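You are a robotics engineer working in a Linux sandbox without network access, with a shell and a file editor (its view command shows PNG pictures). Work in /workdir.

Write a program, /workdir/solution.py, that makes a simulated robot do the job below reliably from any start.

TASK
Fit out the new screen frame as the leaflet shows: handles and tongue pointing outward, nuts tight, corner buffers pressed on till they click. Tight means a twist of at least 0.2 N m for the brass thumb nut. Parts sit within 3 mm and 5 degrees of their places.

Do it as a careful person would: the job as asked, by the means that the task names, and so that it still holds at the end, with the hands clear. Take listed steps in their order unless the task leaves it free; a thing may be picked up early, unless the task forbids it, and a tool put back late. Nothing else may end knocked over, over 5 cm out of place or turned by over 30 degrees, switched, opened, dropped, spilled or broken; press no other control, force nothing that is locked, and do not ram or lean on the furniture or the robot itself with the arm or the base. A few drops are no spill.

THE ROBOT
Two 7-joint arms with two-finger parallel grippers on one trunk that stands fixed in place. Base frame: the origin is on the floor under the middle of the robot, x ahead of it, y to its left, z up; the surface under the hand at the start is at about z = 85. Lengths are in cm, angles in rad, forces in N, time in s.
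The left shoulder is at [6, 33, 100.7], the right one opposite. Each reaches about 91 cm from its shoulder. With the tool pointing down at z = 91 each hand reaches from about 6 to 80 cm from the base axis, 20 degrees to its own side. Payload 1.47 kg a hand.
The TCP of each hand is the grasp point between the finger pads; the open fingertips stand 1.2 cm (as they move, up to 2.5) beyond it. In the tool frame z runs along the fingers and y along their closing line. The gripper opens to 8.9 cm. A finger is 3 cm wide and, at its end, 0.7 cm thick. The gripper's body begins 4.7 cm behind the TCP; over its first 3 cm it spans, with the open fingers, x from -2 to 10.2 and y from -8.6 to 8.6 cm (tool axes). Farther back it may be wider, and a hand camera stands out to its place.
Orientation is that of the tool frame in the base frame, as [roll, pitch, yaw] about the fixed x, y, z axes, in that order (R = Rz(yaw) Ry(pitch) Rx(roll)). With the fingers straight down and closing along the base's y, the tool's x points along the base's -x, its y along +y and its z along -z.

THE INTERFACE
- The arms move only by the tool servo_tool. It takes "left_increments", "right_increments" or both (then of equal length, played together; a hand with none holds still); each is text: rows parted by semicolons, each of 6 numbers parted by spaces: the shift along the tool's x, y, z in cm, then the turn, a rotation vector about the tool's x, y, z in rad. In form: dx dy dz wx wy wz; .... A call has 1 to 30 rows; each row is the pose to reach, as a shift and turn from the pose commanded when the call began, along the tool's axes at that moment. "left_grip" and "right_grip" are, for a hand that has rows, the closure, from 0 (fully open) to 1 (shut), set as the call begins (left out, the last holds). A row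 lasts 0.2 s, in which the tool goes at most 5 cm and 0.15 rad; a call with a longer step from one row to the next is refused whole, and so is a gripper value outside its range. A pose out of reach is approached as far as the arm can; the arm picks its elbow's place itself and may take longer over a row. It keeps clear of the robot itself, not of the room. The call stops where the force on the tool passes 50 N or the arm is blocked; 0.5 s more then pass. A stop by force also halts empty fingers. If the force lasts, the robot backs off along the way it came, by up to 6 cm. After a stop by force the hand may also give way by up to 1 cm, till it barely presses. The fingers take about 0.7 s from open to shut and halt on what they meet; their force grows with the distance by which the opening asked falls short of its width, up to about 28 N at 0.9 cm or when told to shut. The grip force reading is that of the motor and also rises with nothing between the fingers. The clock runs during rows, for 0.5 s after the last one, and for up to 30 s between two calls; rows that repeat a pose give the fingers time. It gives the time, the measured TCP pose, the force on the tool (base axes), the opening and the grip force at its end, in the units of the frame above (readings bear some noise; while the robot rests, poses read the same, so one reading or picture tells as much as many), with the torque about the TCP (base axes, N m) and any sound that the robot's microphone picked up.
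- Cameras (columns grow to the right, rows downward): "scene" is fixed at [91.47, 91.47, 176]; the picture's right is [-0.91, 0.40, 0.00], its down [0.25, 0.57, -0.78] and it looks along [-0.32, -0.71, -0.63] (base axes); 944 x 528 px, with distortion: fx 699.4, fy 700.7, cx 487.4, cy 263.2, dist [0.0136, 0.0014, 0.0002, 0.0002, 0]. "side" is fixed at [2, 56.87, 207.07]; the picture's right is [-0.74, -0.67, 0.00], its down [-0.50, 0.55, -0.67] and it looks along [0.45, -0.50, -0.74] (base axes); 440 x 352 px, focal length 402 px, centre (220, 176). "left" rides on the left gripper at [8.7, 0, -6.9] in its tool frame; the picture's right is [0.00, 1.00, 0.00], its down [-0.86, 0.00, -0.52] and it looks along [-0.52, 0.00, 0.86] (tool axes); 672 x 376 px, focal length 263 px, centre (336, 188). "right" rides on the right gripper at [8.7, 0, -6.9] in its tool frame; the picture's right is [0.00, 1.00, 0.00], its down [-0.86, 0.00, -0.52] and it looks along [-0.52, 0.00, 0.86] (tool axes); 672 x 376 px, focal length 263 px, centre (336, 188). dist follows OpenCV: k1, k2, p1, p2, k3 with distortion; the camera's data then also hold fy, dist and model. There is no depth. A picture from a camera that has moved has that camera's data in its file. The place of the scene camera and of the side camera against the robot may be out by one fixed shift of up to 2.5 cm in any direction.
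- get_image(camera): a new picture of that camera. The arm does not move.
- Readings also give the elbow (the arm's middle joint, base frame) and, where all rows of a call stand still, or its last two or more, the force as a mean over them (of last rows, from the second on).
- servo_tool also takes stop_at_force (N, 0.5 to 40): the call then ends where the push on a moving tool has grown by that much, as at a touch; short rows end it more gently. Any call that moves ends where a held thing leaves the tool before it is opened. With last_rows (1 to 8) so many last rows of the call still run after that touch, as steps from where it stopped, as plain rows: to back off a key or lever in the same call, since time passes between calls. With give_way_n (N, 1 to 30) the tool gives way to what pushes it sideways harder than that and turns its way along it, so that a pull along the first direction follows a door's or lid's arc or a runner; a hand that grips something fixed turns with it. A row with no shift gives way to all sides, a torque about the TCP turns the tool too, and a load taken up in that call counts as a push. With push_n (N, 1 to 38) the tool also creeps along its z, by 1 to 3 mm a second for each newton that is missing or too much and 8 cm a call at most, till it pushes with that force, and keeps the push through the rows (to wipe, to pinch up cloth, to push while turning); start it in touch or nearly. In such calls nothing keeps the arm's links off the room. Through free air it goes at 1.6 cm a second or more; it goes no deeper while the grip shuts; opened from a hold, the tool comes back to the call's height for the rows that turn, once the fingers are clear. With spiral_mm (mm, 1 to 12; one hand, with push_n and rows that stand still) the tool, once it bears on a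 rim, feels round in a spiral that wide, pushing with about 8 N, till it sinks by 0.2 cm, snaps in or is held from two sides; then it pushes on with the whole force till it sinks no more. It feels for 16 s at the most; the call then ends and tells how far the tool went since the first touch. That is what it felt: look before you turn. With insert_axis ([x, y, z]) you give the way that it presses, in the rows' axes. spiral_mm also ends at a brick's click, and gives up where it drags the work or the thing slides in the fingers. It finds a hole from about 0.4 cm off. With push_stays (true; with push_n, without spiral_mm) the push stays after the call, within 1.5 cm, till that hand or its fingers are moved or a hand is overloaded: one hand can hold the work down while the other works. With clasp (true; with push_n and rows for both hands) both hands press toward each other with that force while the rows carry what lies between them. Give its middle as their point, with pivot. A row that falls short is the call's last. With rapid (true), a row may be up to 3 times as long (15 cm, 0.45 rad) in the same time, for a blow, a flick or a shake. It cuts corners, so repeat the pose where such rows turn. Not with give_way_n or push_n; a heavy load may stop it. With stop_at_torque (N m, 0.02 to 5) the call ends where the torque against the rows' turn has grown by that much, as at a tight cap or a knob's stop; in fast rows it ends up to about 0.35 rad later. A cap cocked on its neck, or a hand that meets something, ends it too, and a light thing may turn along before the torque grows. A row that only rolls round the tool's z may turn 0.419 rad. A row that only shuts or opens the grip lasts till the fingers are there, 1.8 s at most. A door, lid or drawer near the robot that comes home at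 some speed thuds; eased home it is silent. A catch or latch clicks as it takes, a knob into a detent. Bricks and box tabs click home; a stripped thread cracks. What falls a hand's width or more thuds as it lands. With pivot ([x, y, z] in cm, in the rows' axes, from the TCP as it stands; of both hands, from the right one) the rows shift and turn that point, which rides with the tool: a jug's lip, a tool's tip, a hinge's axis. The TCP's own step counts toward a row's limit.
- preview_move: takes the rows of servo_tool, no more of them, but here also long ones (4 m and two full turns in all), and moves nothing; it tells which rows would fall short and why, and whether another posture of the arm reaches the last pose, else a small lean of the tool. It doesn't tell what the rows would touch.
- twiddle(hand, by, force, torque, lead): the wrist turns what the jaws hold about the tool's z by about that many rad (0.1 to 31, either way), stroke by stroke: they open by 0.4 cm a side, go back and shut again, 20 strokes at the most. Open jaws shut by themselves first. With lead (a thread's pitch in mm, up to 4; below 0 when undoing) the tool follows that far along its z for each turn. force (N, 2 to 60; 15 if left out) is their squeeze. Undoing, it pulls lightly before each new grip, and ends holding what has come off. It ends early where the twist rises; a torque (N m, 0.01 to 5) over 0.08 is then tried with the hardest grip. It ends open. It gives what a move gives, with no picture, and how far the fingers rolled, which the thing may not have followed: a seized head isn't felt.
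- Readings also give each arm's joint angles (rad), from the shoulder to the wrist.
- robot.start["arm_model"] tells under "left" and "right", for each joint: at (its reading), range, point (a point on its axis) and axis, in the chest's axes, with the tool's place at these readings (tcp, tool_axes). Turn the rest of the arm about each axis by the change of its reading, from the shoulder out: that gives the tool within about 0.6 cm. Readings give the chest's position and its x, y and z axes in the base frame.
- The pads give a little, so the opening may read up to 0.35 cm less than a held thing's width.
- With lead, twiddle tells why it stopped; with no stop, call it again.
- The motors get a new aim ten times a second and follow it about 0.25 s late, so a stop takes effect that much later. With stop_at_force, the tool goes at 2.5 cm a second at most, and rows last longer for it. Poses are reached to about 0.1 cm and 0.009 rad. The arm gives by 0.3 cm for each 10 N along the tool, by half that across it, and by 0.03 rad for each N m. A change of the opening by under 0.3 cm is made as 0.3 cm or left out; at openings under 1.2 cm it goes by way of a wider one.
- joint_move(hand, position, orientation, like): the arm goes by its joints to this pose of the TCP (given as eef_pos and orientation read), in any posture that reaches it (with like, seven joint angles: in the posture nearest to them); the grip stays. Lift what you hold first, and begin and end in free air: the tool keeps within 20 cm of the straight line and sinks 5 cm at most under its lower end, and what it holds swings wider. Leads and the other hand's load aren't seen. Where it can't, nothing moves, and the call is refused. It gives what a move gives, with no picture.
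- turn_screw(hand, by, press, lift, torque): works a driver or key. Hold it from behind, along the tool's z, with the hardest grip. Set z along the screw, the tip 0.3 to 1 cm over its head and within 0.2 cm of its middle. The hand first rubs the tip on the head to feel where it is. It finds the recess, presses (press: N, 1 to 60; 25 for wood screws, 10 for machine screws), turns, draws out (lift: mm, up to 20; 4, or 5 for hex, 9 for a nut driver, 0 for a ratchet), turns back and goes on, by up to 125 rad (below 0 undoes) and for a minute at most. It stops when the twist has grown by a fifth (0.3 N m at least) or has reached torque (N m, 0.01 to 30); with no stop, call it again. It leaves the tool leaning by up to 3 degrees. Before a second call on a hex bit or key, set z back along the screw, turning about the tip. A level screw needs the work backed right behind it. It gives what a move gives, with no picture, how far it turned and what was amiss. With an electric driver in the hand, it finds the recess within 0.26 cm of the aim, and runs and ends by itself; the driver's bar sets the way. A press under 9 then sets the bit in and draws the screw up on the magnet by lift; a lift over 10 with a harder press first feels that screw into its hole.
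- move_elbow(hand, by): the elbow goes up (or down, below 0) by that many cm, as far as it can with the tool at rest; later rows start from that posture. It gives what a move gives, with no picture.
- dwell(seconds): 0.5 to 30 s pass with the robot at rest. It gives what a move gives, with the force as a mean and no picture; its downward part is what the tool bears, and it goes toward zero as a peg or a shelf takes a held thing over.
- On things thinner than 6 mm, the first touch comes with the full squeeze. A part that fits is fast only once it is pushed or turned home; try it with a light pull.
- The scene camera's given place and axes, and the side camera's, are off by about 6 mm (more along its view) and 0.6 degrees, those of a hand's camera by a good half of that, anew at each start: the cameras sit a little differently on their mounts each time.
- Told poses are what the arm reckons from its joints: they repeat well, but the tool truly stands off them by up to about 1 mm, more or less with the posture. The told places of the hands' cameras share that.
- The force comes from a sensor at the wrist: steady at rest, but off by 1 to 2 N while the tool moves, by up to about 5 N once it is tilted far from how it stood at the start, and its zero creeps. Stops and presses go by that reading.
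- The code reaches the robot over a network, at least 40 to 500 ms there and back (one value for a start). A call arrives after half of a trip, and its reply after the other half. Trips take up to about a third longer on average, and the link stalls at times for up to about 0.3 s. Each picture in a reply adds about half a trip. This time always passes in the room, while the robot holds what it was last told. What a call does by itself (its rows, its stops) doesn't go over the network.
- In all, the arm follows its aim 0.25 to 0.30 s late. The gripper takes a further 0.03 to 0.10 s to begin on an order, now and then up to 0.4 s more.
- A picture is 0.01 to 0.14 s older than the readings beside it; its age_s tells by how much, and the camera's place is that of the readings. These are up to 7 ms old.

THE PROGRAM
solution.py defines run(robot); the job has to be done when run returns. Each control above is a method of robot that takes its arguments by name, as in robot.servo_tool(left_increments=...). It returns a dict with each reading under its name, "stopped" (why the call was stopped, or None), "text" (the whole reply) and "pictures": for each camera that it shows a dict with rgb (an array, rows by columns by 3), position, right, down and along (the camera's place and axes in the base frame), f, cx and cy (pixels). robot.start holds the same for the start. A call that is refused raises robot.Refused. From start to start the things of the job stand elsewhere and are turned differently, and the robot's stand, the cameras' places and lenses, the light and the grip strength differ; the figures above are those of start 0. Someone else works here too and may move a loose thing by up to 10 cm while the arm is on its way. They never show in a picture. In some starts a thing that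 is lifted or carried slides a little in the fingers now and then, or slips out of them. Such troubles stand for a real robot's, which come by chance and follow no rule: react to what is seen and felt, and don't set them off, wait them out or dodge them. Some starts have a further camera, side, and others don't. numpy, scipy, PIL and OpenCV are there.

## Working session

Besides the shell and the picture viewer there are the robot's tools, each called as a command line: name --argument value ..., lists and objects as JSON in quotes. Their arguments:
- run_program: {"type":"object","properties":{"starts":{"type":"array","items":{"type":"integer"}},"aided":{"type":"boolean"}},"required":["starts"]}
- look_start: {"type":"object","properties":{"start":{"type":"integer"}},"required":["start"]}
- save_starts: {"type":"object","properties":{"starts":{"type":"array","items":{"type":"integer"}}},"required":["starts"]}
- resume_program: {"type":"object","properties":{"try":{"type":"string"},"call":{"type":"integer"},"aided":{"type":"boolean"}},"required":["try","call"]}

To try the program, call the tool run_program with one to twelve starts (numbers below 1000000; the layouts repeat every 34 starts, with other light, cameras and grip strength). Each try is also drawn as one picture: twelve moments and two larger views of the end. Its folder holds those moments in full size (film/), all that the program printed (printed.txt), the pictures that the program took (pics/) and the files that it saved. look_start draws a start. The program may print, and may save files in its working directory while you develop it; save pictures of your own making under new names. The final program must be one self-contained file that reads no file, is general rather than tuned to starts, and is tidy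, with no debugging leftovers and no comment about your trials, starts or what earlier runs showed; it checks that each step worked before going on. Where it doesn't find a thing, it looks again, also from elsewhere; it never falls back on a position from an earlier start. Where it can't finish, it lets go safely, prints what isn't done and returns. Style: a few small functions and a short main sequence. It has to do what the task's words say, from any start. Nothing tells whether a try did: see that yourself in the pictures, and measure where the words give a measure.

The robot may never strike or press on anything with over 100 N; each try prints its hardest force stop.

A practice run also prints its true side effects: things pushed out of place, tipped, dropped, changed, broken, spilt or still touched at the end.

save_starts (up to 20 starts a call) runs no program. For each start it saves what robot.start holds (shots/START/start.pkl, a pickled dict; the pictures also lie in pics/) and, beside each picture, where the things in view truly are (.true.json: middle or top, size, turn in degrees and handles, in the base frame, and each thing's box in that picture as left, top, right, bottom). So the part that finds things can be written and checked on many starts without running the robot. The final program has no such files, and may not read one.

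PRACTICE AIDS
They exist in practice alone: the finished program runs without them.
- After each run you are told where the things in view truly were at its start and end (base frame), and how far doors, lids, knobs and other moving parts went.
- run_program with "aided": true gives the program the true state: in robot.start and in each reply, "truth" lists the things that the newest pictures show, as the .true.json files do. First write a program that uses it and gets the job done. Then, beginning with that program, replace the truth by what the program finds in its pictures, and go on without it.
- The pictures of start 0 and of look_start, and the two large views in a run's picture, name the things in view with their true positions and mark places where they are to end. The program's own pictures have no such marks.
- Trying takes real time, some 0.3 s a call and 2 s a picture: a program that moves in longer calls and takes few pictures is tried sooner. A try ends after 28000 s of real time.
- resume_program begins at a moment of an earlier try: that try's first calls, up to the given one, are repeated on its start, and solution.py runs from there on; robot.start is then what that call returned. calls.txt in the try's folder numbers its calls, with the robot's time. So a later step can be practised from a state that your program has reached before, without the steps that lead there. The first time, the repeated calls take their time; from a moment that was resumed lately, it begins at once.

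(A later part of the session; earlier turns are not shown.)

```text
truly, at the start (base frame, cm): screen handle middle [74.0, 32.5, 87.6], turned -90.0 degrees; screen handle middle [74.0, 22.2, 87.6], turned -90.0 degrees; register tongue middle [75.8, -25.0, 86.8], turned 180.0 degrees; brass thumb nut middle [67.0, -19.0, 87.0], turned -90.0 degrees; brass thumb nut middle [67.0, -25.0, 87.0], turned -90.0 degrees; brass thumb nut middle [67.0, -31.0, 87.0], turned -90.0 degrees; corner buffer middle [61.0, 34.5, 87.8], turned -90.0 degrees; corner buffer middle [61.0, -19.0, 87.8], turned -90.0 degrees; corner buffer middle [61.0, -25.0, 87.8], turned -90.0 degrees; corner buffer middle [61.0, -31.0, 87.8], turned -90.0 degrees; front panel of the first station middle [42.7, -68.2, 85.0], its own corners [[38.8, -52.5, 85.0], [38.4, -82.5, 85.0], [49.0, -84.9, 85.0], [50.2, -53.1, 85.0]], 100% lying open; first near wing screw middle [18.8, -69.6, 87.5], turned to 0.0 degrees (shut 0.0, open 180.0); first near register stop middle [19.2, -69.6, 84.3], slid to 0.0 (shut -4.0, open 4.0); middle panel of the first station middle [58.9, -69.7, 85.0], its own corners [[55.0, -54.2, 85.0], [54.7, -84.0, 85.0], [65.1, -86.0, 85.0], [66.4, -55.0, 85.0]], 100% lying open; screen parts board middle [65.0, 1.0, 86.0], turned -90.0 degrees; new screen frame middle [67.5, 1.0, 88.3], turned -90.0 degrees
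truly, at the end (base frame, cm): screen handle middle [74.0, 32.5, 87.6], turned -90.0 degrees; screen handle middle [74.0, 22.2, 87.6], turned -90.0 degrees; register tongue middle [75.8, -25.0, 86.8], turned 180.0 degrees; brass thumb nut middle [67.0, -19.0, 87.0], turned -90.0 degrees; brass thumb nut middle [67.0, -25.0, 87.0], turned -90.0 degrees; brass thumb nut middle [67.0, -31.0, 87.0], turned -90.0 degrees; corner buffer middle [61.0, 34.5, 87.8], turned -90.0 degrees; corner buffer middle [61.0, -19.0, 87.8], turned -90.0 degrees; corner buffer middle [61.0, -25.0, 87.8], turned -90.0 degrees; corner buffer middle [61.0, -31.0, 87.8], turned -90.0 degrees; small squeegee middle [53.7, 57.0, 88.4], turned -90.0 degrees; front panel of the first station middle [42.7, -68.2, 85.0], its own corners [[38.8, -52.5, 85.0], [38.4, -82.5, 85.0], [49.0, -84.9, 85.0], [50.2, -53.1, 85.0]], 100% lying open; first near wing screw middle [18.8, -69.6, 87.5], turned to 0.0 degrees (shut 0.0, open 180.0); middle panel of the first station middle [58.9, -69.7, 85.0], its own corners [[55.0, -54.2, 85.0], [54.7, -84.0, 85.0], [65.1, -86.0, 85.0], [66.4, -55.0, 85.0]], 100% lying open; sample screen middle [72.5, 57.0, 86.3], turned -90.0 degrees; first near register stop middle [19.2, -69.6, 84.3], slid to 0.0 (shut -4.0, open 4.0)
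truly, parts that move: first near wing screw turns from 0 (shut) to 180 (open) degrees: 0 at the start, 0 to 0 on the way, 0 at the end; first near register stop slides from -40 (shut) to 40 (open) mm: 0 at the start, 0 to 0 on the way, 0 at the end
3 95.83] e [-0.05 -0.04  0.07] r 0.003 f [-0.2 -0.6 -0.5] mz 0.02 w 0.00 q3 0.4 q7 0.1  
   [v004_l_run]
    27.8 l servo<move<run               p [66.88  5.87 96.72] e [ 0.02  0.02 -0.05] r 0.003 f [-0.1 -0.3 -0.3] mz 0.01 w 0.00 q3 0.9 q7 -2.0  
   [v005_l_run]
CAL left [-0.448  0.045 -0.319  0.003 -0.001 -0.   ] [67.53   1.027 86.377  0.     0.     0.   ] 4
    33.6 l servo<move<run               p [ 59.33  26.13 101.92] e [ 0.02  0.09 -0.01] r 0.004 f [ 0.3 -0.6 -0.2] mz 0.04 w 0.00 q3 0.6 q7 -0.2  
    34.6 l servo<move<run               p [ 58.97  26.98 102.16] e [ 0.02 -0.02 -0.01] r 0.005 f [ 0.1 -0.4 -0.7] mz 0.03 w 0.00 q3 0.6 q7 -0.1  
   [v006_l_run]
    36.8 l servo<move<run               p [ 48.92  27.21 102.13] e [-0.05  0.03 -0.04] r 0.003 f [ 0.3 -0.5 -0.7] mz 0.04 w 0.00 q3 0.5 q7 -0.3  
   [v007_l_run]
    40.5 l servo<move<run               p [60.82 26.83 98.69] e [-0.03  0.05  0.03] r 0.007 f [ 0.1  0.  -0.5] mz 0.01 w 0.00 q3 1.1 q7 1.4  
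   [v008_l_run]
    43.7 l park<run<<module>            p [ 40.01  40.01 110.99] e [ 0.01  0.01 -0.01] r 0.004 f [ 0.1 -0.1 -0.2] mz 0.00 w 0.00 q3 -0.0 q7 -0.0  
    47.4 r servo<move<run               p [61.88 -2.37 96.25] e [0.07 0.   0.06] r 0.004 f [-0.4  0.4  0.1] mz -0.03 w 0.00 q3 0.3 q7 0.1  
   [v009_r_run]
    52.3 r servo<move<run               p [66.93 -4.54 96.69] e [-0.02  0.02 -0.08] r 0.004 f [-0.5  0.3 -0.1] mz -0.03 w 0.00 q3 0.8 q7 -2.1  
   [v010_r_run]
    57.4 r servo<move<run               p [65.56 -0.36 95.8 ] e [-0.01 -0.05  0.04] r 0.002 f [0.  0.2 0.4] mz 0.01 w 0.00 q3 0.3 q7 0.1  
   [v011_r_run]
    62.4 r servo<move<run               p [62.71  3.13 96.75] e [-0.01 -0.01 -0.02] r 0.007 f [0.1 0.1 0. ] mz 0.01 w 0.00 q3 -0.2 q7 2.3  
   [v012_r_run]
CAL right [-0.032  0.159  0.778 -0.002  0.001 -0.005] [67.471  0.942 86.422  0.     0.     0.007] 4
    66.7 r servo<move<run               p [ 59.05 -25.24 102.21] e [-0.05  0.06 -0.01] r 0.005 f [-0.2  0.8  0.2] mz -0.06 w 0.00 q3 -0.3 q7 0.1  
   [v013_r_run]
    68.8 r servo<move<run               p [ 49.14 -25.59 102.18] e [ 0.   -0.   -0.04] r 0.003 f [-0.5  0.4  0.1] mz -0.03 w 0.00 q3 -0.2 q7 0.1  
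   [v014_r_run]
    72.4 r servo<move<run               p [ 60.98 -25.04  98.68] e [-0.02 -0.02 -0.03] r 0.003 f [-0.3  0.  -0.2] mz 0.01 w 0.00 q3 -0.0 q7 1.5  
   [v015_r_run]
    75.7 r park<run<<module>            p [ 40.02 -40.03 111.  ] e [ 0.02 -0.03  0.  ] r 0.001 f [-0.6  0.   0. ] mz 0.02 w 0.00 q3 -0.0 q7 -0.0

start 15: the program ran to its end; ended at 65 s after 35 calls; force stops 0; side effects: none; picture: runs/016_start15/film.png
truly, at the start (base frame, cm): screen handle middle [74.0, 32.5, 87.6], turned -90.0 degrees; screen handle middle [74.0, 22.2, 87.6], turned -90.0 degrees; register tongue middle [75.8, -25.0, 86.8], turned 180.0 degrees; brass thumb nut middle [67.0, -19.0, 87.0], turned -90.0 degrees; brass thumb nut middle [67.0, -25.0, 87.0], turned -90.0 degrees; brass thumb nut middle [67.0, -31.0, 87.0], turned -90.0 degrees; corner buffer middle [61.0, 34.5, 87.8], turned -90.0 degrees; corner buffer middle [61.0, -19.0, 87.8], turned -90.0 degrees; corner buffer middle [61.0, -25.0, 87.8], turned -90.0 degrees; corner buffer middle [61.0, -31.0, 87.8], turned -90.0 degrees
truly, at the end (base frame, cm): screen handle middle [74.0, 32.5, 87.6], turned -90.0 degrees; screen handle middle [74.0, 22.2, 87.6], turned -90.0 degrees; register tongue middle [75.8, -25.0, 86.8], turned 180.0 degrees; brass thumb nut middle [67.0, -19.0, 87.0], turned -90.0 degrees; brass thumb nut middle [67.0, -25.0, 87.0], turned -90.0 degrees; brass thumb nut middle [67.0, -31.0, 87.0], turned -90.0 degrees; corner buffer middle [61.0, 34.5, 87.8], turned -90.0 degrees; corner buffer middle [61.0, -19.0, 87.8], turned -90.0 degrees; corner buffer middle [61.0, -25.0, 87.8], turned -90.0 degrees; corner buffer middle [61.0, -31.0, 87.8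], turned -90.0 degrees; front panel of the first station middle [42.7, -68.2, 85.0], its own corners [[38.8, -52.5, 85.0], [38.4, -82.5, 85.0], [49.0, -84.9, 85.0], [50.2, -53.1, 85.0]], 100% lying open; first near wing screw middle [18.8, -69.6, 87.5], turned to 0.0 degrees (shut 0.0, open 180.0); middle panel of the first station middle [58.9, -69.7, 85.0], its own corners [[55.0, -54.2, 85.0], [54.7, -84.0, 85.0], [65.1, -86.0, 85.0], [66.4, -55.0, 85.0]], 100% lying open; sample screen middle [72.5, 57.0, 86.3], turned -90.0 degrees; first near register stop middle [19.2, -69.6, 84.3], slid to 0.0 (shut -4.0, open 4.0)
truly, parts that move: first near wing screw turns from 0 (shut) to 180 (open) degrees: 0 at the start, 0 to 0 on the way, 0 at the end; first near register stop slides from -40 (shut) to 40 (open) mm: 0 at the start, 0 to 0 on the way, 0 at the end
            p [65.98  2.45 95.93] e [ 0.02 -0.   -0.  ] r 0.006 f [ 0.   0.  -0.2] mz 0.02 w 0.00 q3 0.3 q7 0.1  
   [v004_l_run]
    25.3 l servo<move<run               p [67.21  6.78 96.92] e [ 0.    0.04 -0.02] r 0.004 f [ 0.1 -1.3  0.9] mz 0.00 w 0.00 q3 0.9 q7 -2.0  
   [v005_l_run]
CAL left [ 0.375 -0.174 -0.337 -0.002 -0.001  0.004] [67.668  1.12  86.405  0.     0.     0.003] 4
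    30.4 l servo<move<run               p [ 59.35  26.21 101.97] e [-0.03  0.06  0.01] r 0.005 f [ 0.1  0.  -0.8] mz 0.01 w 0.00 q3 0.6 q7 -0.2  
    31.1 l servo<move<run               p [ 58.96  27.09 102.21] e [-0.05  0.01  0.01] r 0.001 f [ 0.3  0.7 -0.9] mz -0.03 w 0.00 q3 0.6 q7 -0.1  
   [v006_l_run]
    32.4 l servo<move<run               p [ 49.04  27.29 102.14] e [ 0.01  0.06 -0.06] r 0.007 f [ 0.5  0.1 -0.8] mz 0.00 w 0.00 q3 0.5 q7 -0.3  
   [v007_l_run]
    35.3 l servo<move<run               p [60.94 26.88 98.7 ] e [0.03 0.02 0.01] r 0.007 f [ 0.5  0.6 -0.8] mz -0.04 w 0.00 q3 1.1 q7 1.4  
   [v008_l_run]
    37.7 l park<run<<module>            p [ 40.03  40.01 111.  ] e [0.03 0.01 0.  ] r 0.001 f [0.2 0.  0. ] mz 0.02 w 0.00 q3 0.0 q7 -0.0  
    41.0 r servo<move<run               p [62.33 -1.49 96.49] e [0.07 0.02 0.13] r 0.002 f [ 1.4 -1.1  0.6] mz 0.11 w 0.00 q3 0.3 q7 0.1  
   [v009_r_run]
    45.3 r servo<move<run               p [67.4 -3.7 97. ] e [-0.01 -0.04  0.06] r 0.005 f [ 0.2  0.1 -1.3] mz 0.01 w 0.00 q3 0.8 q7 -2.1  
   [v010_r_run]
    49.6 r servo<move<run               p [65.98  0.56 95.9 ] e [-0.02 -0.02 -0.03] r 0.004 f [0. 0. 0.] mz 0.01 w 0.00 q3 0.3 q7 0.1  
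   [v011_r_run]
    54.0 r servo<move<run               p [63.11  3.99 96.95] e [-0.01 -0.01  0.01] r 0.006 f [0.4 0.1 1. ] mz 0.00 w 0.00 q3 -0.2 q7 2.3  
   [v012_r_run]
CAL right [-0.073 -0.065  0.471 -0.002 -0.007 -0.003] [67.551  1.023 86.399  0.     0.     0.002] 4
    57.8 r servo<move<run               p [ 59.01 -25.28 102.2 ] e [-0.05 -0.05  0.  ] r 0.003 f [ 0.5 -0.3  0.7] mz 0.06 w 0.00 q3 -0.3 q7 0.0  
   [v013_r_run]
    59.2 r servo<move<run               p [ 49.06 -25.52 102.19] e [-0.04 -0.04 -0.01] r 0.003 f [0.9 0.  0.4] mz 0.03 w 0.00 q3 -0.2 q7 0.1  
   [v014_r_run]
    62.3 r servo<move<run               p [ 60.98 -24.93  98.65] e [ 0.02  0.02 -0.04] r 0.003 f [0.8 0.  0.6] mz 0.02 w 0.00 q3 -0.0 q7 1.5  
   [v015_r_run]
    64.8 r park<run<<module>            p [ 40.02 -40.02 111.  ] e [ 0.02 -0.02  0.  ] r 0.004 f [-0.4 -0.1 -0.6] mz 0.01 w 0.00 q3 -0.0 q7 0.0

start 16: the program ran to its end; ended at 66 s after 35 calls; force stops 0; side effects: none; picture: runs/016_start16/film.png
truly, at the start (base frame, cm): screen handle middle [74.0, 32.5, 87.6], turned -90.0 degrees; screen handle middle [74.0, 22.2, 87.6], turned -90.0 degrees; register tongue middle [75.8, -25.0, 86.8], turned 180.0 degrees; brass thumb nut middle [67.0, -19.0, 87.0], turned -90.0 degrees; brass thumb nut middle [67.0, -25.0, 87.0], turned -90.0 degrees; brass thumb nut middle [67.0, -31.0, 87.0], turned -90.0 degrees; corner buffer middle [61.0, 34.5, 87.8], turned -90.0 degrees; corner buffer middle [61.0, -19.0, 87.8], turned -90.0 degrees; corner buffer middle [61.0, -25.0, 87.8], turned -90.0 degrees; corner buffer middle [61.0, -31.0, 87.8], turned -90.0 degrees; front panel of the first station middle [42.7, -68.2, 85.0], its own corners [[38.8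, -52.5, 85.0], [38.4, -82.5, 85.0], [49.0, -84.9, 85.0], [50.2, -53.1, 85.0]], 100% lying open; first near register stop middle [19.2, -69.6, 84.3], slid to 0.0 (shut -4.0, open 4.0); small squeegee middle [53.7, 57.0, 88.4], turned -90.0 degrees; middle panel of the first station middle [58.9, -69.7, 85.0], its own corners [[55.0, -54.2, 85.0], [54.7, -84.0, 85.0], [65.1, -86.0, 85.0], [66.4, -55.0, 85.0]], 100% lying open
truly, at the end (base frame, cm): screen handle middle [74.0, 32.5, 87.6], turned -90.0 degrees; screen handle middle [74.0, 22.2, 87.6], turned -90.0 degrees; register tongue middle [75.8, -25.0, 86.8], turned 180.0 degrees; brass thumb nut middle [67.0, -19.0, 87.0], turned -90.0 degrees; brass thumb nut middle [67.0, -25.0, 87.0], turned -90.0 degrees; brass thumb nut middle [67.0, -31.0, 87.0], turned -90.0 degrees; corner buffer middle [61.0, 34.5, 87.8], turned -90.0 degrees; corner buffer middle [61.0, -19.0, 87.8], turned -90.0 degrees; corner buffer middle [61.0, -25.0, 87.8], turned -90.0 degrees; corner buffer middle [61.0, -31.0, 87.8], turned -90.0 degrees; small squeegee middle [53.7, 57.0, 88.4], turned -90.0 degrees; front panel of the first station middle [42.7, -68.2, 85.0], its own corners [[38.8, -52.5, 85.0], [38.4, -82.5, 85.0], [49.0, -84.9, 85.0], [50.2, -53.1, 85.0]], 100% lying open; first near wing screw middle [18.8, -69.6, 87.5], turned to 0.0 degrees (shut 0.0, open 180.0); middle panel of the first station middle [58.9, -69.7, 85.0], its own corners [[55.0, -54.2, 85.0], [54.7, -84.0, 85.0], [65.1, -86.0, 85.0], [66.4, -55.0, 85.0]], 100% lying open; sample screen middle [72.5, 57.0, 86.3], turned -90.0 degrees; first near register stop middle [19.2, -69.6, 84.3], slid to 0.0 (shut -4.0, open 4.0)
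truly, parts that move: first near register stop slides from -40 (shut) to 40 (open) mm: 0 at the start, 0 to 0 on the way, 0 at the end; first near wing screw turns from 0 (shut) to 180 (open) degrees: 0 at the start, 0 to 0 on the way, 0 at the end
3  2.04 95.97] e [-0.04 -0.01  0.1 ] r 0.005 f [0.  0.4 0.3] mz 0.00 w 0.00 q3 0.3 q7 0.1  
   [v004_l_run]
    24.2 l servo<move<run               p [67.04  6.29 96.86] e [-0.01 -0.05 -0.01] r 0.003 f [-0.2  0.2  0.4] mz 0.02 w 0.00 q3 0.9 q7 -2.0  
   [v005_l_run]
CAL left [ 0.123  0.022 -0.266  0.002  0.002  0.   ] [67.499  0.986 86.353  0.     0.    -0.006] 4
    29.3 l servo<move<run               p [ 59.36  26.04 101.87] e [-0.07  0.02 -0.04] r 0.003 f [-0.3  0.   0. ] mz 0.03 w 0.00 q3 0.6 q7 -0.2  
    30.1 l servo<move<run               p [ 59.02  26.96 102.16] e [-0.05 -0.    0.01] r 0.003 f [-0.1 -0.4 -0.4] mz 0.06 w 0.00 q3 0.6 q7 -0.1  
   [v006_l_run]
    31.5 l servo<move<run               p [ 49.05  27.23 102.11] e [-0.04  0.04 -0.04] r 0.004 f [-0.1  0.   0.1] mz 0.03 w 0.00 q3 0.5 q7 -0.3  
   [v007_l_run]
    34.4 l servo<move<run               p [60.92 26.68 98.65] e [-0.05 -0.06  0.01] r 0.004 f [-0.1 -0.2  0.3] mz 0.04 w 0.00 q3 1.1 q7 1.4  
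   [v008_l_run]
    36.8 l park<run<<module>            p [ 39.99  40.02 111.05] e [-0.01  0.02  0.05] r 0.002 f [-0.3  0.2 -0.2] mz -0.01 w 0.00 q3 0.0 q7 -0.0  
    41.0 r servo<move<run               p [62.1  -1.96 96.41] e [ 0.05 -0.06  0.11] r 0.004 f [1.  1.7 0. ] mz -0.07 w 0.00 q3 0.3 q7 0.1  
   [v009_r_run]
    46.1 r servo<move<run               p [67.18 -4.11 96.85] e [-0.02 -0.04 -0.02] r 0.001 f [ 0.  -0.5  0.7] mz 0.02 w 0.00 q3 0.8 q7 -2.1  
   [v010_r_run]
    50.4 r servo<move<run               p [65.81  0.12 95.83] e [ 0.01 -0.06 -0.04] r 0.003 f [0.3 0.6 0.1] mz -0.01 w 0.00 q3 0.3 q7 0.1  
   [v011_r_run]
    54.7 r servo<move<run               p [62.95  3.66 96.87] e [ 0.01  0.05 -0.  ] r 0.004 f [ 1.2  1.7 -1.8] mz -0.15 w 0.00 q3 -0.2 q7 2.3  
   [v012_r_run]
CAL right [-0.134  0.004 -0.46   0.002 -0.002 -0.01 ] [67.478  1.042 86.602  0.     0.     0.003] 4
    58.5 r servo<move<run               p [ 59.   -25.16 102.34] e [-0.02  0.05 -0.06] r 0.004 f [ 1.3  2.  -0.6] mz -0.13 w 0.00 q3 -0.3 q7 0.1  
   [v013_r_run]
    60.6 r servo<move<run               p [ 49.04 -25.47 102.37] e [-0.02  0.01 -0.03] r 0.007 f [ 1.2  1.8 -0.6] mz -0.12 w 0.00 q3 -0.2 q7 0.1  
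   [v014_r_run]
    63.6 r servo<move<run               p [ 60.97 -24.89  98.96] e [0.05 0.04 0.07] r 0.006 f [ 0.9  1.8 -0.6] mz -0.11 w 0.00 q3 -0.0 q7 1.5  
   [v015_r_run]
    66.2 r park<run<<module>            p [ 40.02 -39.99 111.01] e [0.02 0.01 0.01] r 0.005 f [ 0.1  0.1 -0.1] mz 0.00 w 0.00 q3 0.0 q7 0.0

start 17: the program ran to its end; ended at 81 s after 35 calls; force stops 0; side effects: none; picture: runs/016_start17/film.png
truly, at the start (base frame, cm): screen handle middle [74.0, 32.5, 87.6], turned -90.0 degrees; screen handle middle [74.0, 22.2, 87.6], turned -90.0 degrees; register tongue middle [75.8, -25.0, 86.8], turned 180.0 degrees; brass thumb nut middle [67.0, -19.0, 87.0], turned -90.0 degrees; brass thumb nut middle [67.0, -25.0, 87.0], turned -90.0 degrees; brass thumb nut middle [67.0, -31.0, 87.0], turned -90.0 degrees; corner buffer middle [61.0, 34.5, 87.8], turned -90.0 degrees; corner buffer middle [61.0, -19.0, 87.8], turned -90.0 degrees; corner buffer middle [61.0, -25.0, 87.8], turned -90.0 degrees; corner buffer middle [61.0, -31.0, 87.8], turned -90.0 degrees; front panel of the first station middle [42.7, -68.2, 85.0], its own corners [[38.8, -52.5, 85.0], [38.4, -82.5, 85.0], [49.0, -84.9, 85.0], [50.2, -53.1, 85.0]], 100% lying open; first near wing screw middle [18.8, -69.6, 87.5], turned to 0.0 degrees (shut 0.0, open 180.0); first near register stop middle [19.2, -69.6, 84.3], slid to 0.0 (shut -4.0, open 4.0); middle panel of the first station middle [58.9, -69.7, 85.0], its own corners [[55.0, -54.2, 85.0], [54.7, -84.0, 85.0], [65.1, -86.0, 85.0], [66.4, -55.0, 85.0]], 100% lying open
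truly, at the end (base frame, cm): screen handle middle [74.0, 32.5, 87.6], turned -90.0 degrees; screen handle middle [74.0, 22.2, 87.6], turned -90.0 degrees; register tongue middle [75.8, -25.0, 86.8], turned 180.0 degrees; brass thumb nut middle [67.0, -19.0, 87.0], turned -90.0 degrees; brass thumb nut middle [67.0, -25.0, 87.0], turned -90.0 degrees; brass thumb nut middle [67.0, -31.0, 87.0], turned -90.0 degrees; corner buffer middle [61.0, 34.5, 87.8], turned -90.0 degrees; corner buffer middle [61.0, -19.0, 87.8], turned -90.0 degrees; corner buffer middle [61.0, -25.0, 87.8], turned -90.0 degrees; corner buffer middle [61.0, -31.0, 87.8], turned -90.0 degrees; small squeegee middle [53.7, 57.0, 88.4], turned -90.0 degrees; front panel of the first station middle [42.7, -68.2, 85.0], its own corners [[38.8, -52.5, 85.0], [38.4, -82.5, 85.0], [49.0, -84.9, 85.0], [50.2, -53.1, 85.0]], 100% lying open; first near wing screw middle [18.8, -69.6, 87.5], turned to 0.0 degrees (shut 0.0, open 180.0); middle panel of the first station middle [58.9, -69.7, 85.0], its own corners [[55.0, -54.2, 85.0], [54.7, -84.0, 85.0], [65.1, -86.0, 85.0], [66.4, -55.0, 85.0]], 100% lying open; sample screen middle [72.5, 57.0, 86.3], turned -90.0 degrees; first near register stop middle [19.2, -69.6, 84.3], slid to 0.0 (shut -4.0, open 4.0)
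truly, parts that move: first near wing screw turns from 0 (shut) to 180 (open) degrees: 0 at the start, 0 to 0 on the way, 0 at the end; first near register stop slides from -40 (shut) to 40 (open) mm: 0 at the start, 0 to 0 on the way, 0 at the end
] e [ 0.   -0.03  0.  ] r 0.002 f [-0.4 -0.1  0.1] mz -0.01 w 0.00 q3 0.4 q7 0.1  
   [v004_l_run]
    30.7 l servo<move<run               p [66.97  6.69 96.97] e [ 0.03 -0.02  0.01] r 0.004 f [-0.3  0.3  0.1] mz 0.01 w 0.00 q3 0.9 q7 -2.0  
   [v005_l_run]
CAL left [ 0.206 -0.137 -0.116  0.002  0.002 -0.   ] [67.494  1.167 86.323  0.     0.     0.006] 4
    36.5 l servo<move<run               p [ 59.19  26.22 101.86] e [ 0.05  0.02 -0.03] r 0.006 f [-0.2 -0.3  0.2] mz 0.01 w 0.00 q3 0.6 q7 -0.2  
    37.8 l servo<move<run               p [ 58.74  27.19 102.11] e [-0.03  0.07 -0.01] r 0.005 f [-0.5 -0.3  0.4] mz 0.00 w 0.00 q3 0.6 q7 -0.1  
   [v006_l_run]
    40.0 l servo<move<run               p [ 48.75  27.32 102.12] e [-0.04  0.06  0.  ] r 0.008 f [-0.3 -0.2  0. ] mz 0.01 w 0.00 q3 0.5 q7 -0.3  
   [v007_l_run]
    43.8 l servo<move<run               p [60.69 26.96 98.6 ] e [ 0.02  0.05 -0.01] r 0.002 f [-0.7 -0.6  0.3] mz 0.03 w 0.00 q3 1.1 q7 1.4  
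   [v008_l_run]
    47.1 l park<run<<module>            p [ 40.    40.02 111.  ] e [0.   0.02 0.  ] r 0.004 f [-0.2 -0.3  0. ] mz -0.01 w 0.00 q3 0.0 q7 -0.0  
    50.8 r servo<move<run               p [61.96 -1.55 96.37] e [-0.02  0.01 -0.02] r 0.002 f [-1.   0.1  0.1] mz -0.06 w 0.00 q3 0.3 q7 0.1  
   [v009_r_run]
    56.1 r servo<move<run               p [67.13 -3.66 96.96] e [-0.01  0.04 -0.  ] r 0.006 f [-0.7 -0.6  0.6] mz -0.04 w 0.00 q3 0.8 q7 -2.1  
   [v010_r_run]
    61.3 r servo<move<run               p [65.69  0.55 96.02] e [-0.02  0.01  0.06] r 0.005 f [-0.6  0.3  0.1] mz -0.01 w 0.00 q3 0.3 q7 0.1  
   [v011_r_run]
    66.6 r servo<move<run               p [62.88  3.96 97.01] e [ 0.04 -0.    0.05] r 0.004 f [-0.4  0.9 -0.4] mz -0.05 w 0.00 q3 -0.2 q7 2.3  
   [v012_r_run]
CAL right [-0.327  0.058 -0.205 -0.005 -0.005 -0.001] [67.513  0.983 86.457  0.     0.     0.008] 4
    71.4 r servo<move<run               p [ 59.12 -25.27 102.25] e [-0.05 -0.01 -0.  ] r 0.004 f [-1.   0.8  0. ] mz -0.10 w 0.00 q3 -0.3 q7 0.1  
   [v013_r_run]
    73.7 r servo<move<run               p [ 49.2  -25.54 102.2 ] e [-0.01  0.02 -0.05] r 0.005 f [-0.6  0.8  0. ] mz -0.07 w 0.00 q3 -0.2 q7 0.1  
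   [v014_r_run]
    77.5 r servo<move<run               p [ 61.09 -25.    98.8 ] e [ 0.02 -0.02  0.06] r 0.004 f [-0.7  1.  -0.3] mz -0.10 w 0.00 q3 -0.0 q7 1.5  
   [v015_r_run]
    81.0 r park<run<<module>            p [ 40.   -39.97 111.05] e [0.   0.03 0.05] r 0.004 f [-0.1  0.3 -0.2] mz 0.00 w 0.00 q3 -0.0 q7 -0.0

start 18: the program ran to its end; ended at 66 s after 35 calls; force stops 0; side effects: none; picture: runs/016_start18/film.png
truly, at the start (base frame, cm): screen handle middle [74.0, 32.5, 87.6], turned -90.0 degrees; screen handle middle [74.0, 22.2, 87.6], turned -90.0 degrees; register tongue middle [75.8, -25.0, 86.8], turned 180.0 degrees; brass thumb nut middle [67.0, -19.0, 87.0], turned -90.0 degrees; brass thumb nut middle [67.0, -25.0, 87.0], turned -90.0 degrees; brass thumb nut middle [67.0, -31.0, 87.0], turned -90.0 degrees; corner buffer middle [61.0, 34.5, 87.8], turned -90.0 degrees; corner buffer middle [61.0, -19.0, 87.8], turned -90.0 degrees; corner buffer middle [61.0, -25.0, 87.8], turned -90.0 degrees; corner buffer middle [61.0, -31.0, 87.8], turned -90.0 degrees; small squeegee middle [53.7, 57.0, 88.4], turned -90.0 degrees; sample screen middle [72.5, 57.0, 86.3], turned -90.0 degrees
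truly, at the end (base frame, cm): screen handle middle [74.0, 32.5, 87.6], turned -90.0 degrees; screen handle middle [74.0, 22.2, 87.6], turned -90.0 degrees; register tongue middle [75.8, -25.0, 86.8], turned 180.0 degrees; brass thumb nut middle [67.0, -19.0, 87.0], turned -90.0 degrees; brass thumb nut middle [67.0, -25.0, 87.0], turned -90.0 degrees; brass thumb nut middle [67.0, -31.0, 87.0], turned -90.0 degrees; corner buffer middle [61.0, 34.5, 87.8], turned -90.0 degrees; corner buffer middle [61.0, -19.0, 87.8], turned -90.0 degrees; corner buffer middle [61.0, -25.0, 87.8], turned -90.0 degrees; corner buffer middle [61.0, -31.0, 87.8], turned -90.0 degrees; small squeegee middle [53.7, 57.0, 88.4], turned -90.0 degrees; front panel of the first station middle [42.7, -68.2, 85.0], its own corners [[38.8, -52.5, 85.0], [38.4, -82.5, 85.0], [49.0, -84.9, 85.0], [50.2, -53.1, 85.0]], 100% lying open; first near wing screw middle [18.8, -69.6, 87.5], turned to 0.0 degrees (shut 0.0, open 180.0); middle panel of the first station middle [58.9, -69.7, 85.0], its own corners [[55.0, -54.2, 85.0], [54.7, -84.0, 85.0], [65.1, -86.0, 85.0], [66.4, -55.0, 85.0]], 100% lying open; sample screen middle [72.5, 57.0, 86.3], turned -90.0 degrees; first near register stop middle [19.2, -69.6, 84.3], slid to 0.0 (shut -4.0, open 4.0)
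truly, parts that move: first near wing screw turns from 0 (shut) to 180 (open) degrees: 0 at the start, 0 to 0 on the way, 0 at the end; first near register stop slides from -40 (shut) to 40 (open) mm: 0 at the start, 0 to 0 on the way, 0 at the end
.68] e [-0.02  0.    0.07] r 0.004 f [ 0.1 -0.6  0.1] mz 0.01 w 0.00 q3 0.4 q7 0.1  
   [v004_l_run]
    26.1 l servo<move<run               p [67.01  6.39 96.61] e [-0.08  0.07 -0.  ] r 0.004 f [ 0.1  0.3 -0.4] mz -0.01 w 0.00 q3 0.9 q7 -2.0  
   [v005_l_run]
CAL left [ 0.248 -0.063 -0.601 -0.002 -0.005 -0.001] [67.539  0.994 86.354  0.     0.     0.002] 4
    31.3 l servo<move<run               p [ 59.27  26.12 101.94] e [-0.02  0.09  0.04] r 0.005 f [-0.2  0.   0.5] mz 0.01 w 0.00 q3 0.6 q7 -0.2  
    32.1 l servo<move<run               p [ 58.93  26.98 102.19] e [0.01 0.01 0.04] r 0.003 f [-0.1 -0.4  0. ] mz 0.04 w 0.00 q3 0.6 q7 -0.1  
   [v006_l_run]
    33.6 l servo<move<run               p [ 48.89  27.13 102.14] e [-0.05 -0.01 -0.01] r 0.005 f [-0.5 -0.1  0.3] mz 0.02 w 0.00 q3 0.5 q7 -0.3  
   [v007_l_run]
    36.6 l servo<move<run               p [60.77 26.79 98.68] e [-0.06  0.04  0.04] r 0.004 f [-0.2 -0.2  0.5] mz 0.02 w 0.00 q3 1.1 q7 1.4  
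   [v008_l_run]
    39.2 l park<run<<module>            p [ 39.97  39.98 111.06] e [-0.03 -0.02  0.06] r 0.004 f [ 0.2 -0.2  0.2] mz -0.01 w 0.00 q3 0.0 q7 -0.0  
    42.7 r servo<move<run               p [62.15 -1.97 95.99] e [ 0.06 -0.05 -0.05] r 0.005 f [ 0.3 -0.7 -1.1] mz 0.04 w 0.00 q3 0.3 q7 0.1  
   [v009_r_run]
    47.0 r servo<move<run               p [67.28 -4.1  96.64] e [ 0.04 -0.02  0.03] r 0.003 f [ 0.4  0.8 -0.6] mz 0.00 w 0.00 q3 0.8 q7 -2.1  
   [v010_r_run]
    51.3 r servo<move<run               p [65.85  0.16 95.6 ] e [ 0.01 -0.   -0.01] r 0.003 f [ 0.1  0.5 -0.8] mz -0.01 w 0.00 q3 0.3 q7 0.1  
   [v011_r_run]
    55.6 r servo<move<run               p [62.95  3.63 96.64] e [-0.03  0.03  0.03] r 0.003 f [ 0.2 -0.1 -0.2] mz 0.00 w 0.00 q3 -0.2 q7 2.3  
   [v012_r_run]
CAL right [ 0.495  0.067 -0.481 -0.004  0.002 -0.004] [67.556  1.017 86.4    0.     0.     0.001] 4
    59.3 r servo<move<run               p [ 59.   -25.27 102.22] e [-0.05 -0.04  0.02] r 0.003 f [-0.3 -0.1 -0.7] mz 0.00 w 0.00 q3 -0.3 q7 0.0  
   [v013_r_run]
    60.6 r servo<move<run               p [ 49.06 -25.55 102.12] e [-0.03 -0.07 -0.08] r 0.005 f [ 0.5 -0.1 -1.1] mz 0.02 w 0.00 q3 -0.2 q7 0.1  
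   [v014_r_run]
    63.7 r servo<move<run               p [ 60.89 -24.93  98.7 ] e [-0.06  0.03  0.01] r 0.003 f [ 0.  -0.2 -1. ] mz 0.01 w 0.00 q3 -0.0 q7 1.5  
   [v015_r_run]
    66.2 r park<run<<module>            p [ 39.94 -39.99 111.08] e [-0.06  0.01  0.08] r 0.006 f [-0.2  0.1  0.1] mz -0.02 w 0.00 q3 -0.0 q7 0.0

start 19: the program ran to its end; ended at 76 s after 35 calls; force stops 0; side effects: none; picture: runs/016_start19/film.png
truly, at the start (base frame, cm): screen handle middle [74.0, 32.5, 87.6], turned -90.0 degrees; screen handle middle [74.0, 22.2, 87.6], turned -90.0 degrees; register tongue middle [75.8, -25.0, 86.8], turned 180.0 degrees; brass thumb nut middle [67.0, -19.0, 87.0], turned -90.0 degrees; brass thumb nut middle [67.0, -25.0, 87.0], turned -90.0 degrees; brass thumb nut middle [67.0, -31.0, 87.0], turned -90.0 degrees; corner buffer middle [61.0, 34.5, 87.8], turned -90.0 degrees; corner buffer middle [61.0, -19.0, 87.8], turned -90.0 degrees; corner buffer middle [61.0, -25.0, 87.8], turned -90.0 degrees; corner buffer middle [61.0, -31.0, 87.8], turned -90.0 degrees; front panel of the first station middle [42.7, -68.2, 85.0], its own corners [[38.8, -52.5, 85.0], [38.4, -82.5, 85.0], [49.0, -84.9, 85.0], [50.2, -53.1, 85.0]], 100% lying open; small squeegee middle [53.7, 57.0, 88.4], turned -90.0 degrees; first near wing screw middle [18.8, -69.6, 87.5], turned to 0.0 degrees (shut 0.0, open 180.0); first near register stop middle [19.2, -69.6, 84.3], slid to 0.0 (shut -4.0, open 4.0); middle panel of the first station middle [58.9, -69.7, 85.0], its own corners [[55.0, -54.2, 85.0], [54.7, -84.0, 85.0], [65.1, -86.0, 85.0], [66.4, -55.0, 85.0]], 100% lying open
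truly, at the end (base frame, cm): screen handle middle [74.0, 32.5, 87.6], turned -90.0 degrees; screen handle middle [74.0, 22.2, 87.6], turned -90.0 degrees; register tongue middle [75.8, -25.0, 86.8], turned 180.0 degrees; brass thumb nut middle [67.0, -19.0, 87.0], turned -90.0 degrees; brass thumb nut middle [67.0, -25.0, 87.0], turned -90.0 degrees; brass thumb nut middle [67.0, -31.0, 87.0], turned -90.0 degrees; corner buffer middle [61.0, 34.5, 87.8], turned -90.0 degrees; corner buffer middle [61.0, -19.0, 87.8], turned -90.0 degrees; corner buffer middle [61.0, -25.0, 87.8], turned -90.0 degrees; corner buffer middle [61.0, -31.0, 87.8], turned -90.0 degrees; small squeegee middle [53.7, 57.0, 88.4], turned -90.0 degrees; front panel of the first station middle [42.7, -68.2, 85.0], its own corners [[38.8, -52.5, 85.0], [38.4, -82.5, 85.0], [49.0, -84.9, 85.0], [50.2, -53.1, 85.0]], 100% lying open; first near wing screw middle [18.8, -69.6, 87.5], turned to 0.0 degrees (shut 0.0, open 180.0); middle panel of the first station middle [58.9, -69.7, 85.0], its own corners [[55.0, -54.2, 85.0], [54.7, -84.0, 85.0], [65.1, -86.0, 85.0], [66.4, -55.0, 85.0]], 100% lying open; sample screen middle [72.5, 57.0, 86.3], turned -90.0 degrees; first near register stop middle [19.2, -69.6, 84.3], slid to 0.0 (shut -4.0, open 4.0)
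truly, parts that move: first near wing screw turns from 0 (shut) to 180 (open) degrees: 0 at the start, 0 to 0 on the way, 0 at the end; first near register stop slides from -40 (shut) to 40 (open) mm: 0 at the start, 0 to 0 on the way, 0 at the end
p [66.01  1.96 96.32] e [-0.   -0.05  0.05] r 0.003 f [-0.1 -0.4  0.3] mz 0.00 w 0.00 q3 0.4 q7 0.1  
   [v004_l_run]
    27.4 l servo<move<run               p [67.23  6.29 97.32] e [-0.06 -0.01  0.04] r 0.002 f [ 0.  -0.1  0.1] mz 0.01 w 0.00 q3 0.9 q7 -2.0  
   [v005_l_run]
CAL left [ 0.274  0.083  0.039 -0.002 -0.003  0.   ] [67.546  1.004 86.446  0.     0.     0.002] 4
    33.1 l servo<move<run               p [ 59.32  26.1  102.  ] e [ 0.01  0.06 -0.02] r 0.001 f [-0.2 -0.6 -0.4] mz 0.05 w 0.00 q3 0.6 q7 -0.2  
    34.1 l servo<move<run               p [ 58.9   27.01 102.23] e [-0.03  0.03 -0.01] r 0.005 f [-0.1 -1.1 -0.5] mz 0.09 w 0.00 q3 0.6 q7 -0.1  
   [v006_l_run]
    36.0 l servo<move<run               p [ 48.9   27.11 102.17] e [-0.05 -0.04 -0.07] r 0.004 f [-0.3 -0.9 -0.4] mz 0.07 w 0.00 q3 0.5 q7 -0.3  
   [v007_l_run]
    39.5 l servo<move<run               p [60.87 26.77 98.78] e [0.04 0.01 0.05] r 0.003 f [ 0.1 -0.9  0. ] mz 0.07 w 0.00 q3 1.1 q7 1.4  
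   [v008_l_run]
    42.5 l park<run<<module>            p [ 39.97  40.05 111.02] e [-0.03  0.05  0.02] r 0.005 f [-0.4 -0.1  0. ] mz 0.00 w 0.00 q3 -0.0 q7 -0.0  
    46.2 r servo<move<run               p [62.29 -1.89 96.66] e [ 0.    0.04 -0.04] r 0.006 f [0.2 0.3 0.2] mz -0.01 w 0.00 q3 0.3 q7 0.1  
   [v009_r_run]
    51.1 r servo<move<run               p [67.4  -4.13 97.29] e [-0.03 -0.02  0.01] r 0.002 f [0.3 0.3 0.4] mz 0.03 w 0.00 q3 0.8 q7 -2.1  
   [v010_r_run]
    56.1 r servo<move<run               p [66.08  0.11 96.25] e [ 0.04 -0.03 -0.02] r 0.004 f [ 0.6  0.  -0.3] mz 0.02 w 0.00 q3 0.3 q7 0.1  
   [v011_r_run]
    61.9 r servo<move<run               p [63.16  3.62 97.28] e [-0.03  0.03  0.  ] r 0.003 f [ 0.2  0.2 -0.4] mz -0.01 w 0.00 q3 -0.2 q7 2.3  
   [v012_r_run]
CAL right [-0.365  0.052  0.431 -0.002 -0.001 -0.003] [67.59   1.017 86.554  0.     0.    -0.   ] 4
    66.3 r servo<move<run               p [ 58.99 -25.16 102.37] e [-0.06  0.07  0.02] r 0.004 f [0.8 0.2 0.2] mz 0.00 w 0.00 q3 -0.3 q7 0.1  
   [v013_r_run]
    69.0 r servo<move<run               p [ 49.11 -25.38 102.38] e [0.03 0.09 0.03] r 0.001 f [ 0.1 -0.1 -0.7] mz 0.01 w 0.00 q3 -0.2 q7 0.1  
   [v014_r_run]
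    72.7 r servo<move<run               p [ 61.01 -24.95  98.85] e [0.07 0.01 0.01] r 0.004 f [0.2 0.6 0.1] mz -0.04 w 0.00 q3 -0.1 q7 1.5  
   [v015_r_run]
    75.8 r park<run<<module>            p [ 40.03 -40.02 111.03] e [ 0.03 -0.02  0.03] r 0.008 f [ 0.2  0.  -0.2] mz -0.01 w 0.00 q3 -0.0 q7 0.0

start 20: the program ran to its end; ended at 66 s after 35 calls; force stops 0; side effects: none; picture: runs/016_start20/film.png
truly, at the start (base frame, cm): screen handle middle [74.0, 32.5, 87.6], turned -90.0 degrees; screen handle middle [74.0, 22.2, 87.6], turned -90.0 degrees; register tongue middle [75.8, -25.0, 86.8], turned 180.0 degrees; brass thumb nut middle [67.0, -19.0, 87.0], turned -90.0 degrees; brass thumb nut middle [67.0, -25.0, 87.0], turned -90.0 degrees; brass thumb nut middle [67.0, -31.0, 87.0], turned -90.0 degrees; corner buffer middle [61.0, 34.5, 87.8], turned -90.0 degrees; corner buffer middle [61.0, -19.0, 87.8], turned -90.0 degrees; corner buffer middle [61.0, -25.0, 87.8], turned -90.0 degrees; corner buffer middle [61.0, -31.0, 87.8], turned -90.0 degrees
truly, at the end (base frame, cm): screen handle middle [74.0, 32.5, 87.6], turned -90.0 degrees; screen handle middle [74.0, 22.2, 87.6], turned -90.0 degrees; register tongue middle [75.8, -25.0, 86.8], turned 180.0 degrees; corner buffer middle [61.0, 34.5, 87.8], turned -90.0 degrees; corner buffer middle [61.0, -19.0, 87.8], turned -90.0 degrees; corner buffer middle [61.0, -31.0, 87.8], turned -90.0 degrees; small squeegee middle [53.7, 57.0, 88.4], turned -90.0 degrees; front panel of the first station middle [42.7, -68.2, 85.0], its own corners [[38.8, -52.5, 85.0], [38.4, -82.5, 85.0], [49.0, -84.9, 85.0], [50.2, -53.1, 85.0]], 100% lying open; first near wing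 screw middle [18.8, -69.6, 87.5], turned to 0.0 degrees (shut 0.0, open 180.0); middle panel of the first station middle [58.9, -69.7, 85.0], its own corners [[55.0, -54.2, 85.0], [54.7, -84.0, 85.0], [65.1, -86.0, 85.0], [66.4, -55.0, 85.0]], 100% lying open; sample screen middle [72.5, 57.0, 86.3], turned -90.0 degrees; first near register stop middle [19.2, -69.6, 84.3], slid to 0.0 (shut -4.0, open 4.0)
truly, parts that move: first near wing screw turns from 0 (shut) to 180 (open) degrees: 0 at the start, 0 to 0 on the way, 0 at the end; first near register stop slides from -40 (shut) to 40 (open) mm: 0 at the start, 0 to 0 on the way, 0 at the end
48] e [0.   0.02 0.03] r 0.001 f [-0.3 -0.2  0.4] mz 0.01 w 0.00 q3 0.4 q7 0.1  
   [v004_l_run]
    24.7 l servo<move<run               p [66.73  6.08 97.42] e [-0.    0.06 -0.03] r 0.004 f [-0.2 -0.7  0.2] mz 0.01 w 0.00 q3 0.9 q7 -2.0  
   [v005_l_run]
CAL left [-0.183 -0.104  0.24   0.    -0.003  0.001] [67.426  0.961 86.416  0.     0.    -0.   ] 4
    29.8 l servo<move<run               p [ 59.2   26.05 101.99] e [-0.01  0.06 -0.01] r 0.003 f [-0.1 -0.3 -0.1] mz 0.01 w 0.00 q3 0.6 q7 -0.2  
    30.7 l servo<move<run               p [ 58.79  26.94 102.23] e [-0.07 -0.    0.02] r 0.003 f [-0.2 -0.4  0. ] mz 0.00 w 0.00 q3 0.6 q7 -0.1  
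   [v006_l_run]
    32.1 l servo<move<run               p [ 48.82  27.15 102.2 ] e [-0.06  0.02 -0.01] r 0.003 f [-0.2 -0.3 -0.1] mz 0.02 w 0.00 q3 0.5 q7 -0.3  
   [v007_l_run]
    35.2 l servo<move<run               p [60.79 26.69 98.66] e [ 0.03 -0.03 -0.04] r 0.003 f [ 0.  -0.3  0.2] mz 0.03 w 0.00 q3 1.1 q7 1.4  
   [v008_l_run]
    37.7 l park<run<<module>            p [ 40.    39.98 111.02] e [ 0.   -0.02  0.02] r 0.005 f [-0.2 -0.2  0.1] mz -0.01 w 0.00 q3 0.0 q7 -0.0  
    41.1 r servo<move<run               p [61.7  -2.22 96.96] e [ 0.   -0.    0.08] r 0.005 f [-0.3 -0.2 -0.2] mz -0.02 w 0.00 q3 0.3 q7 0.1  
   [v009_r_run]
    45.6 r servo<move<run               p [66.89 -4.42 97.43] e [ 0.05 -0.03 -0.02] r 0.006 f [ 0.3 -0.4  0.3] mz 0.00 w 0.00 q3 0.8 q7 -2.1  
   [v010_r_run]
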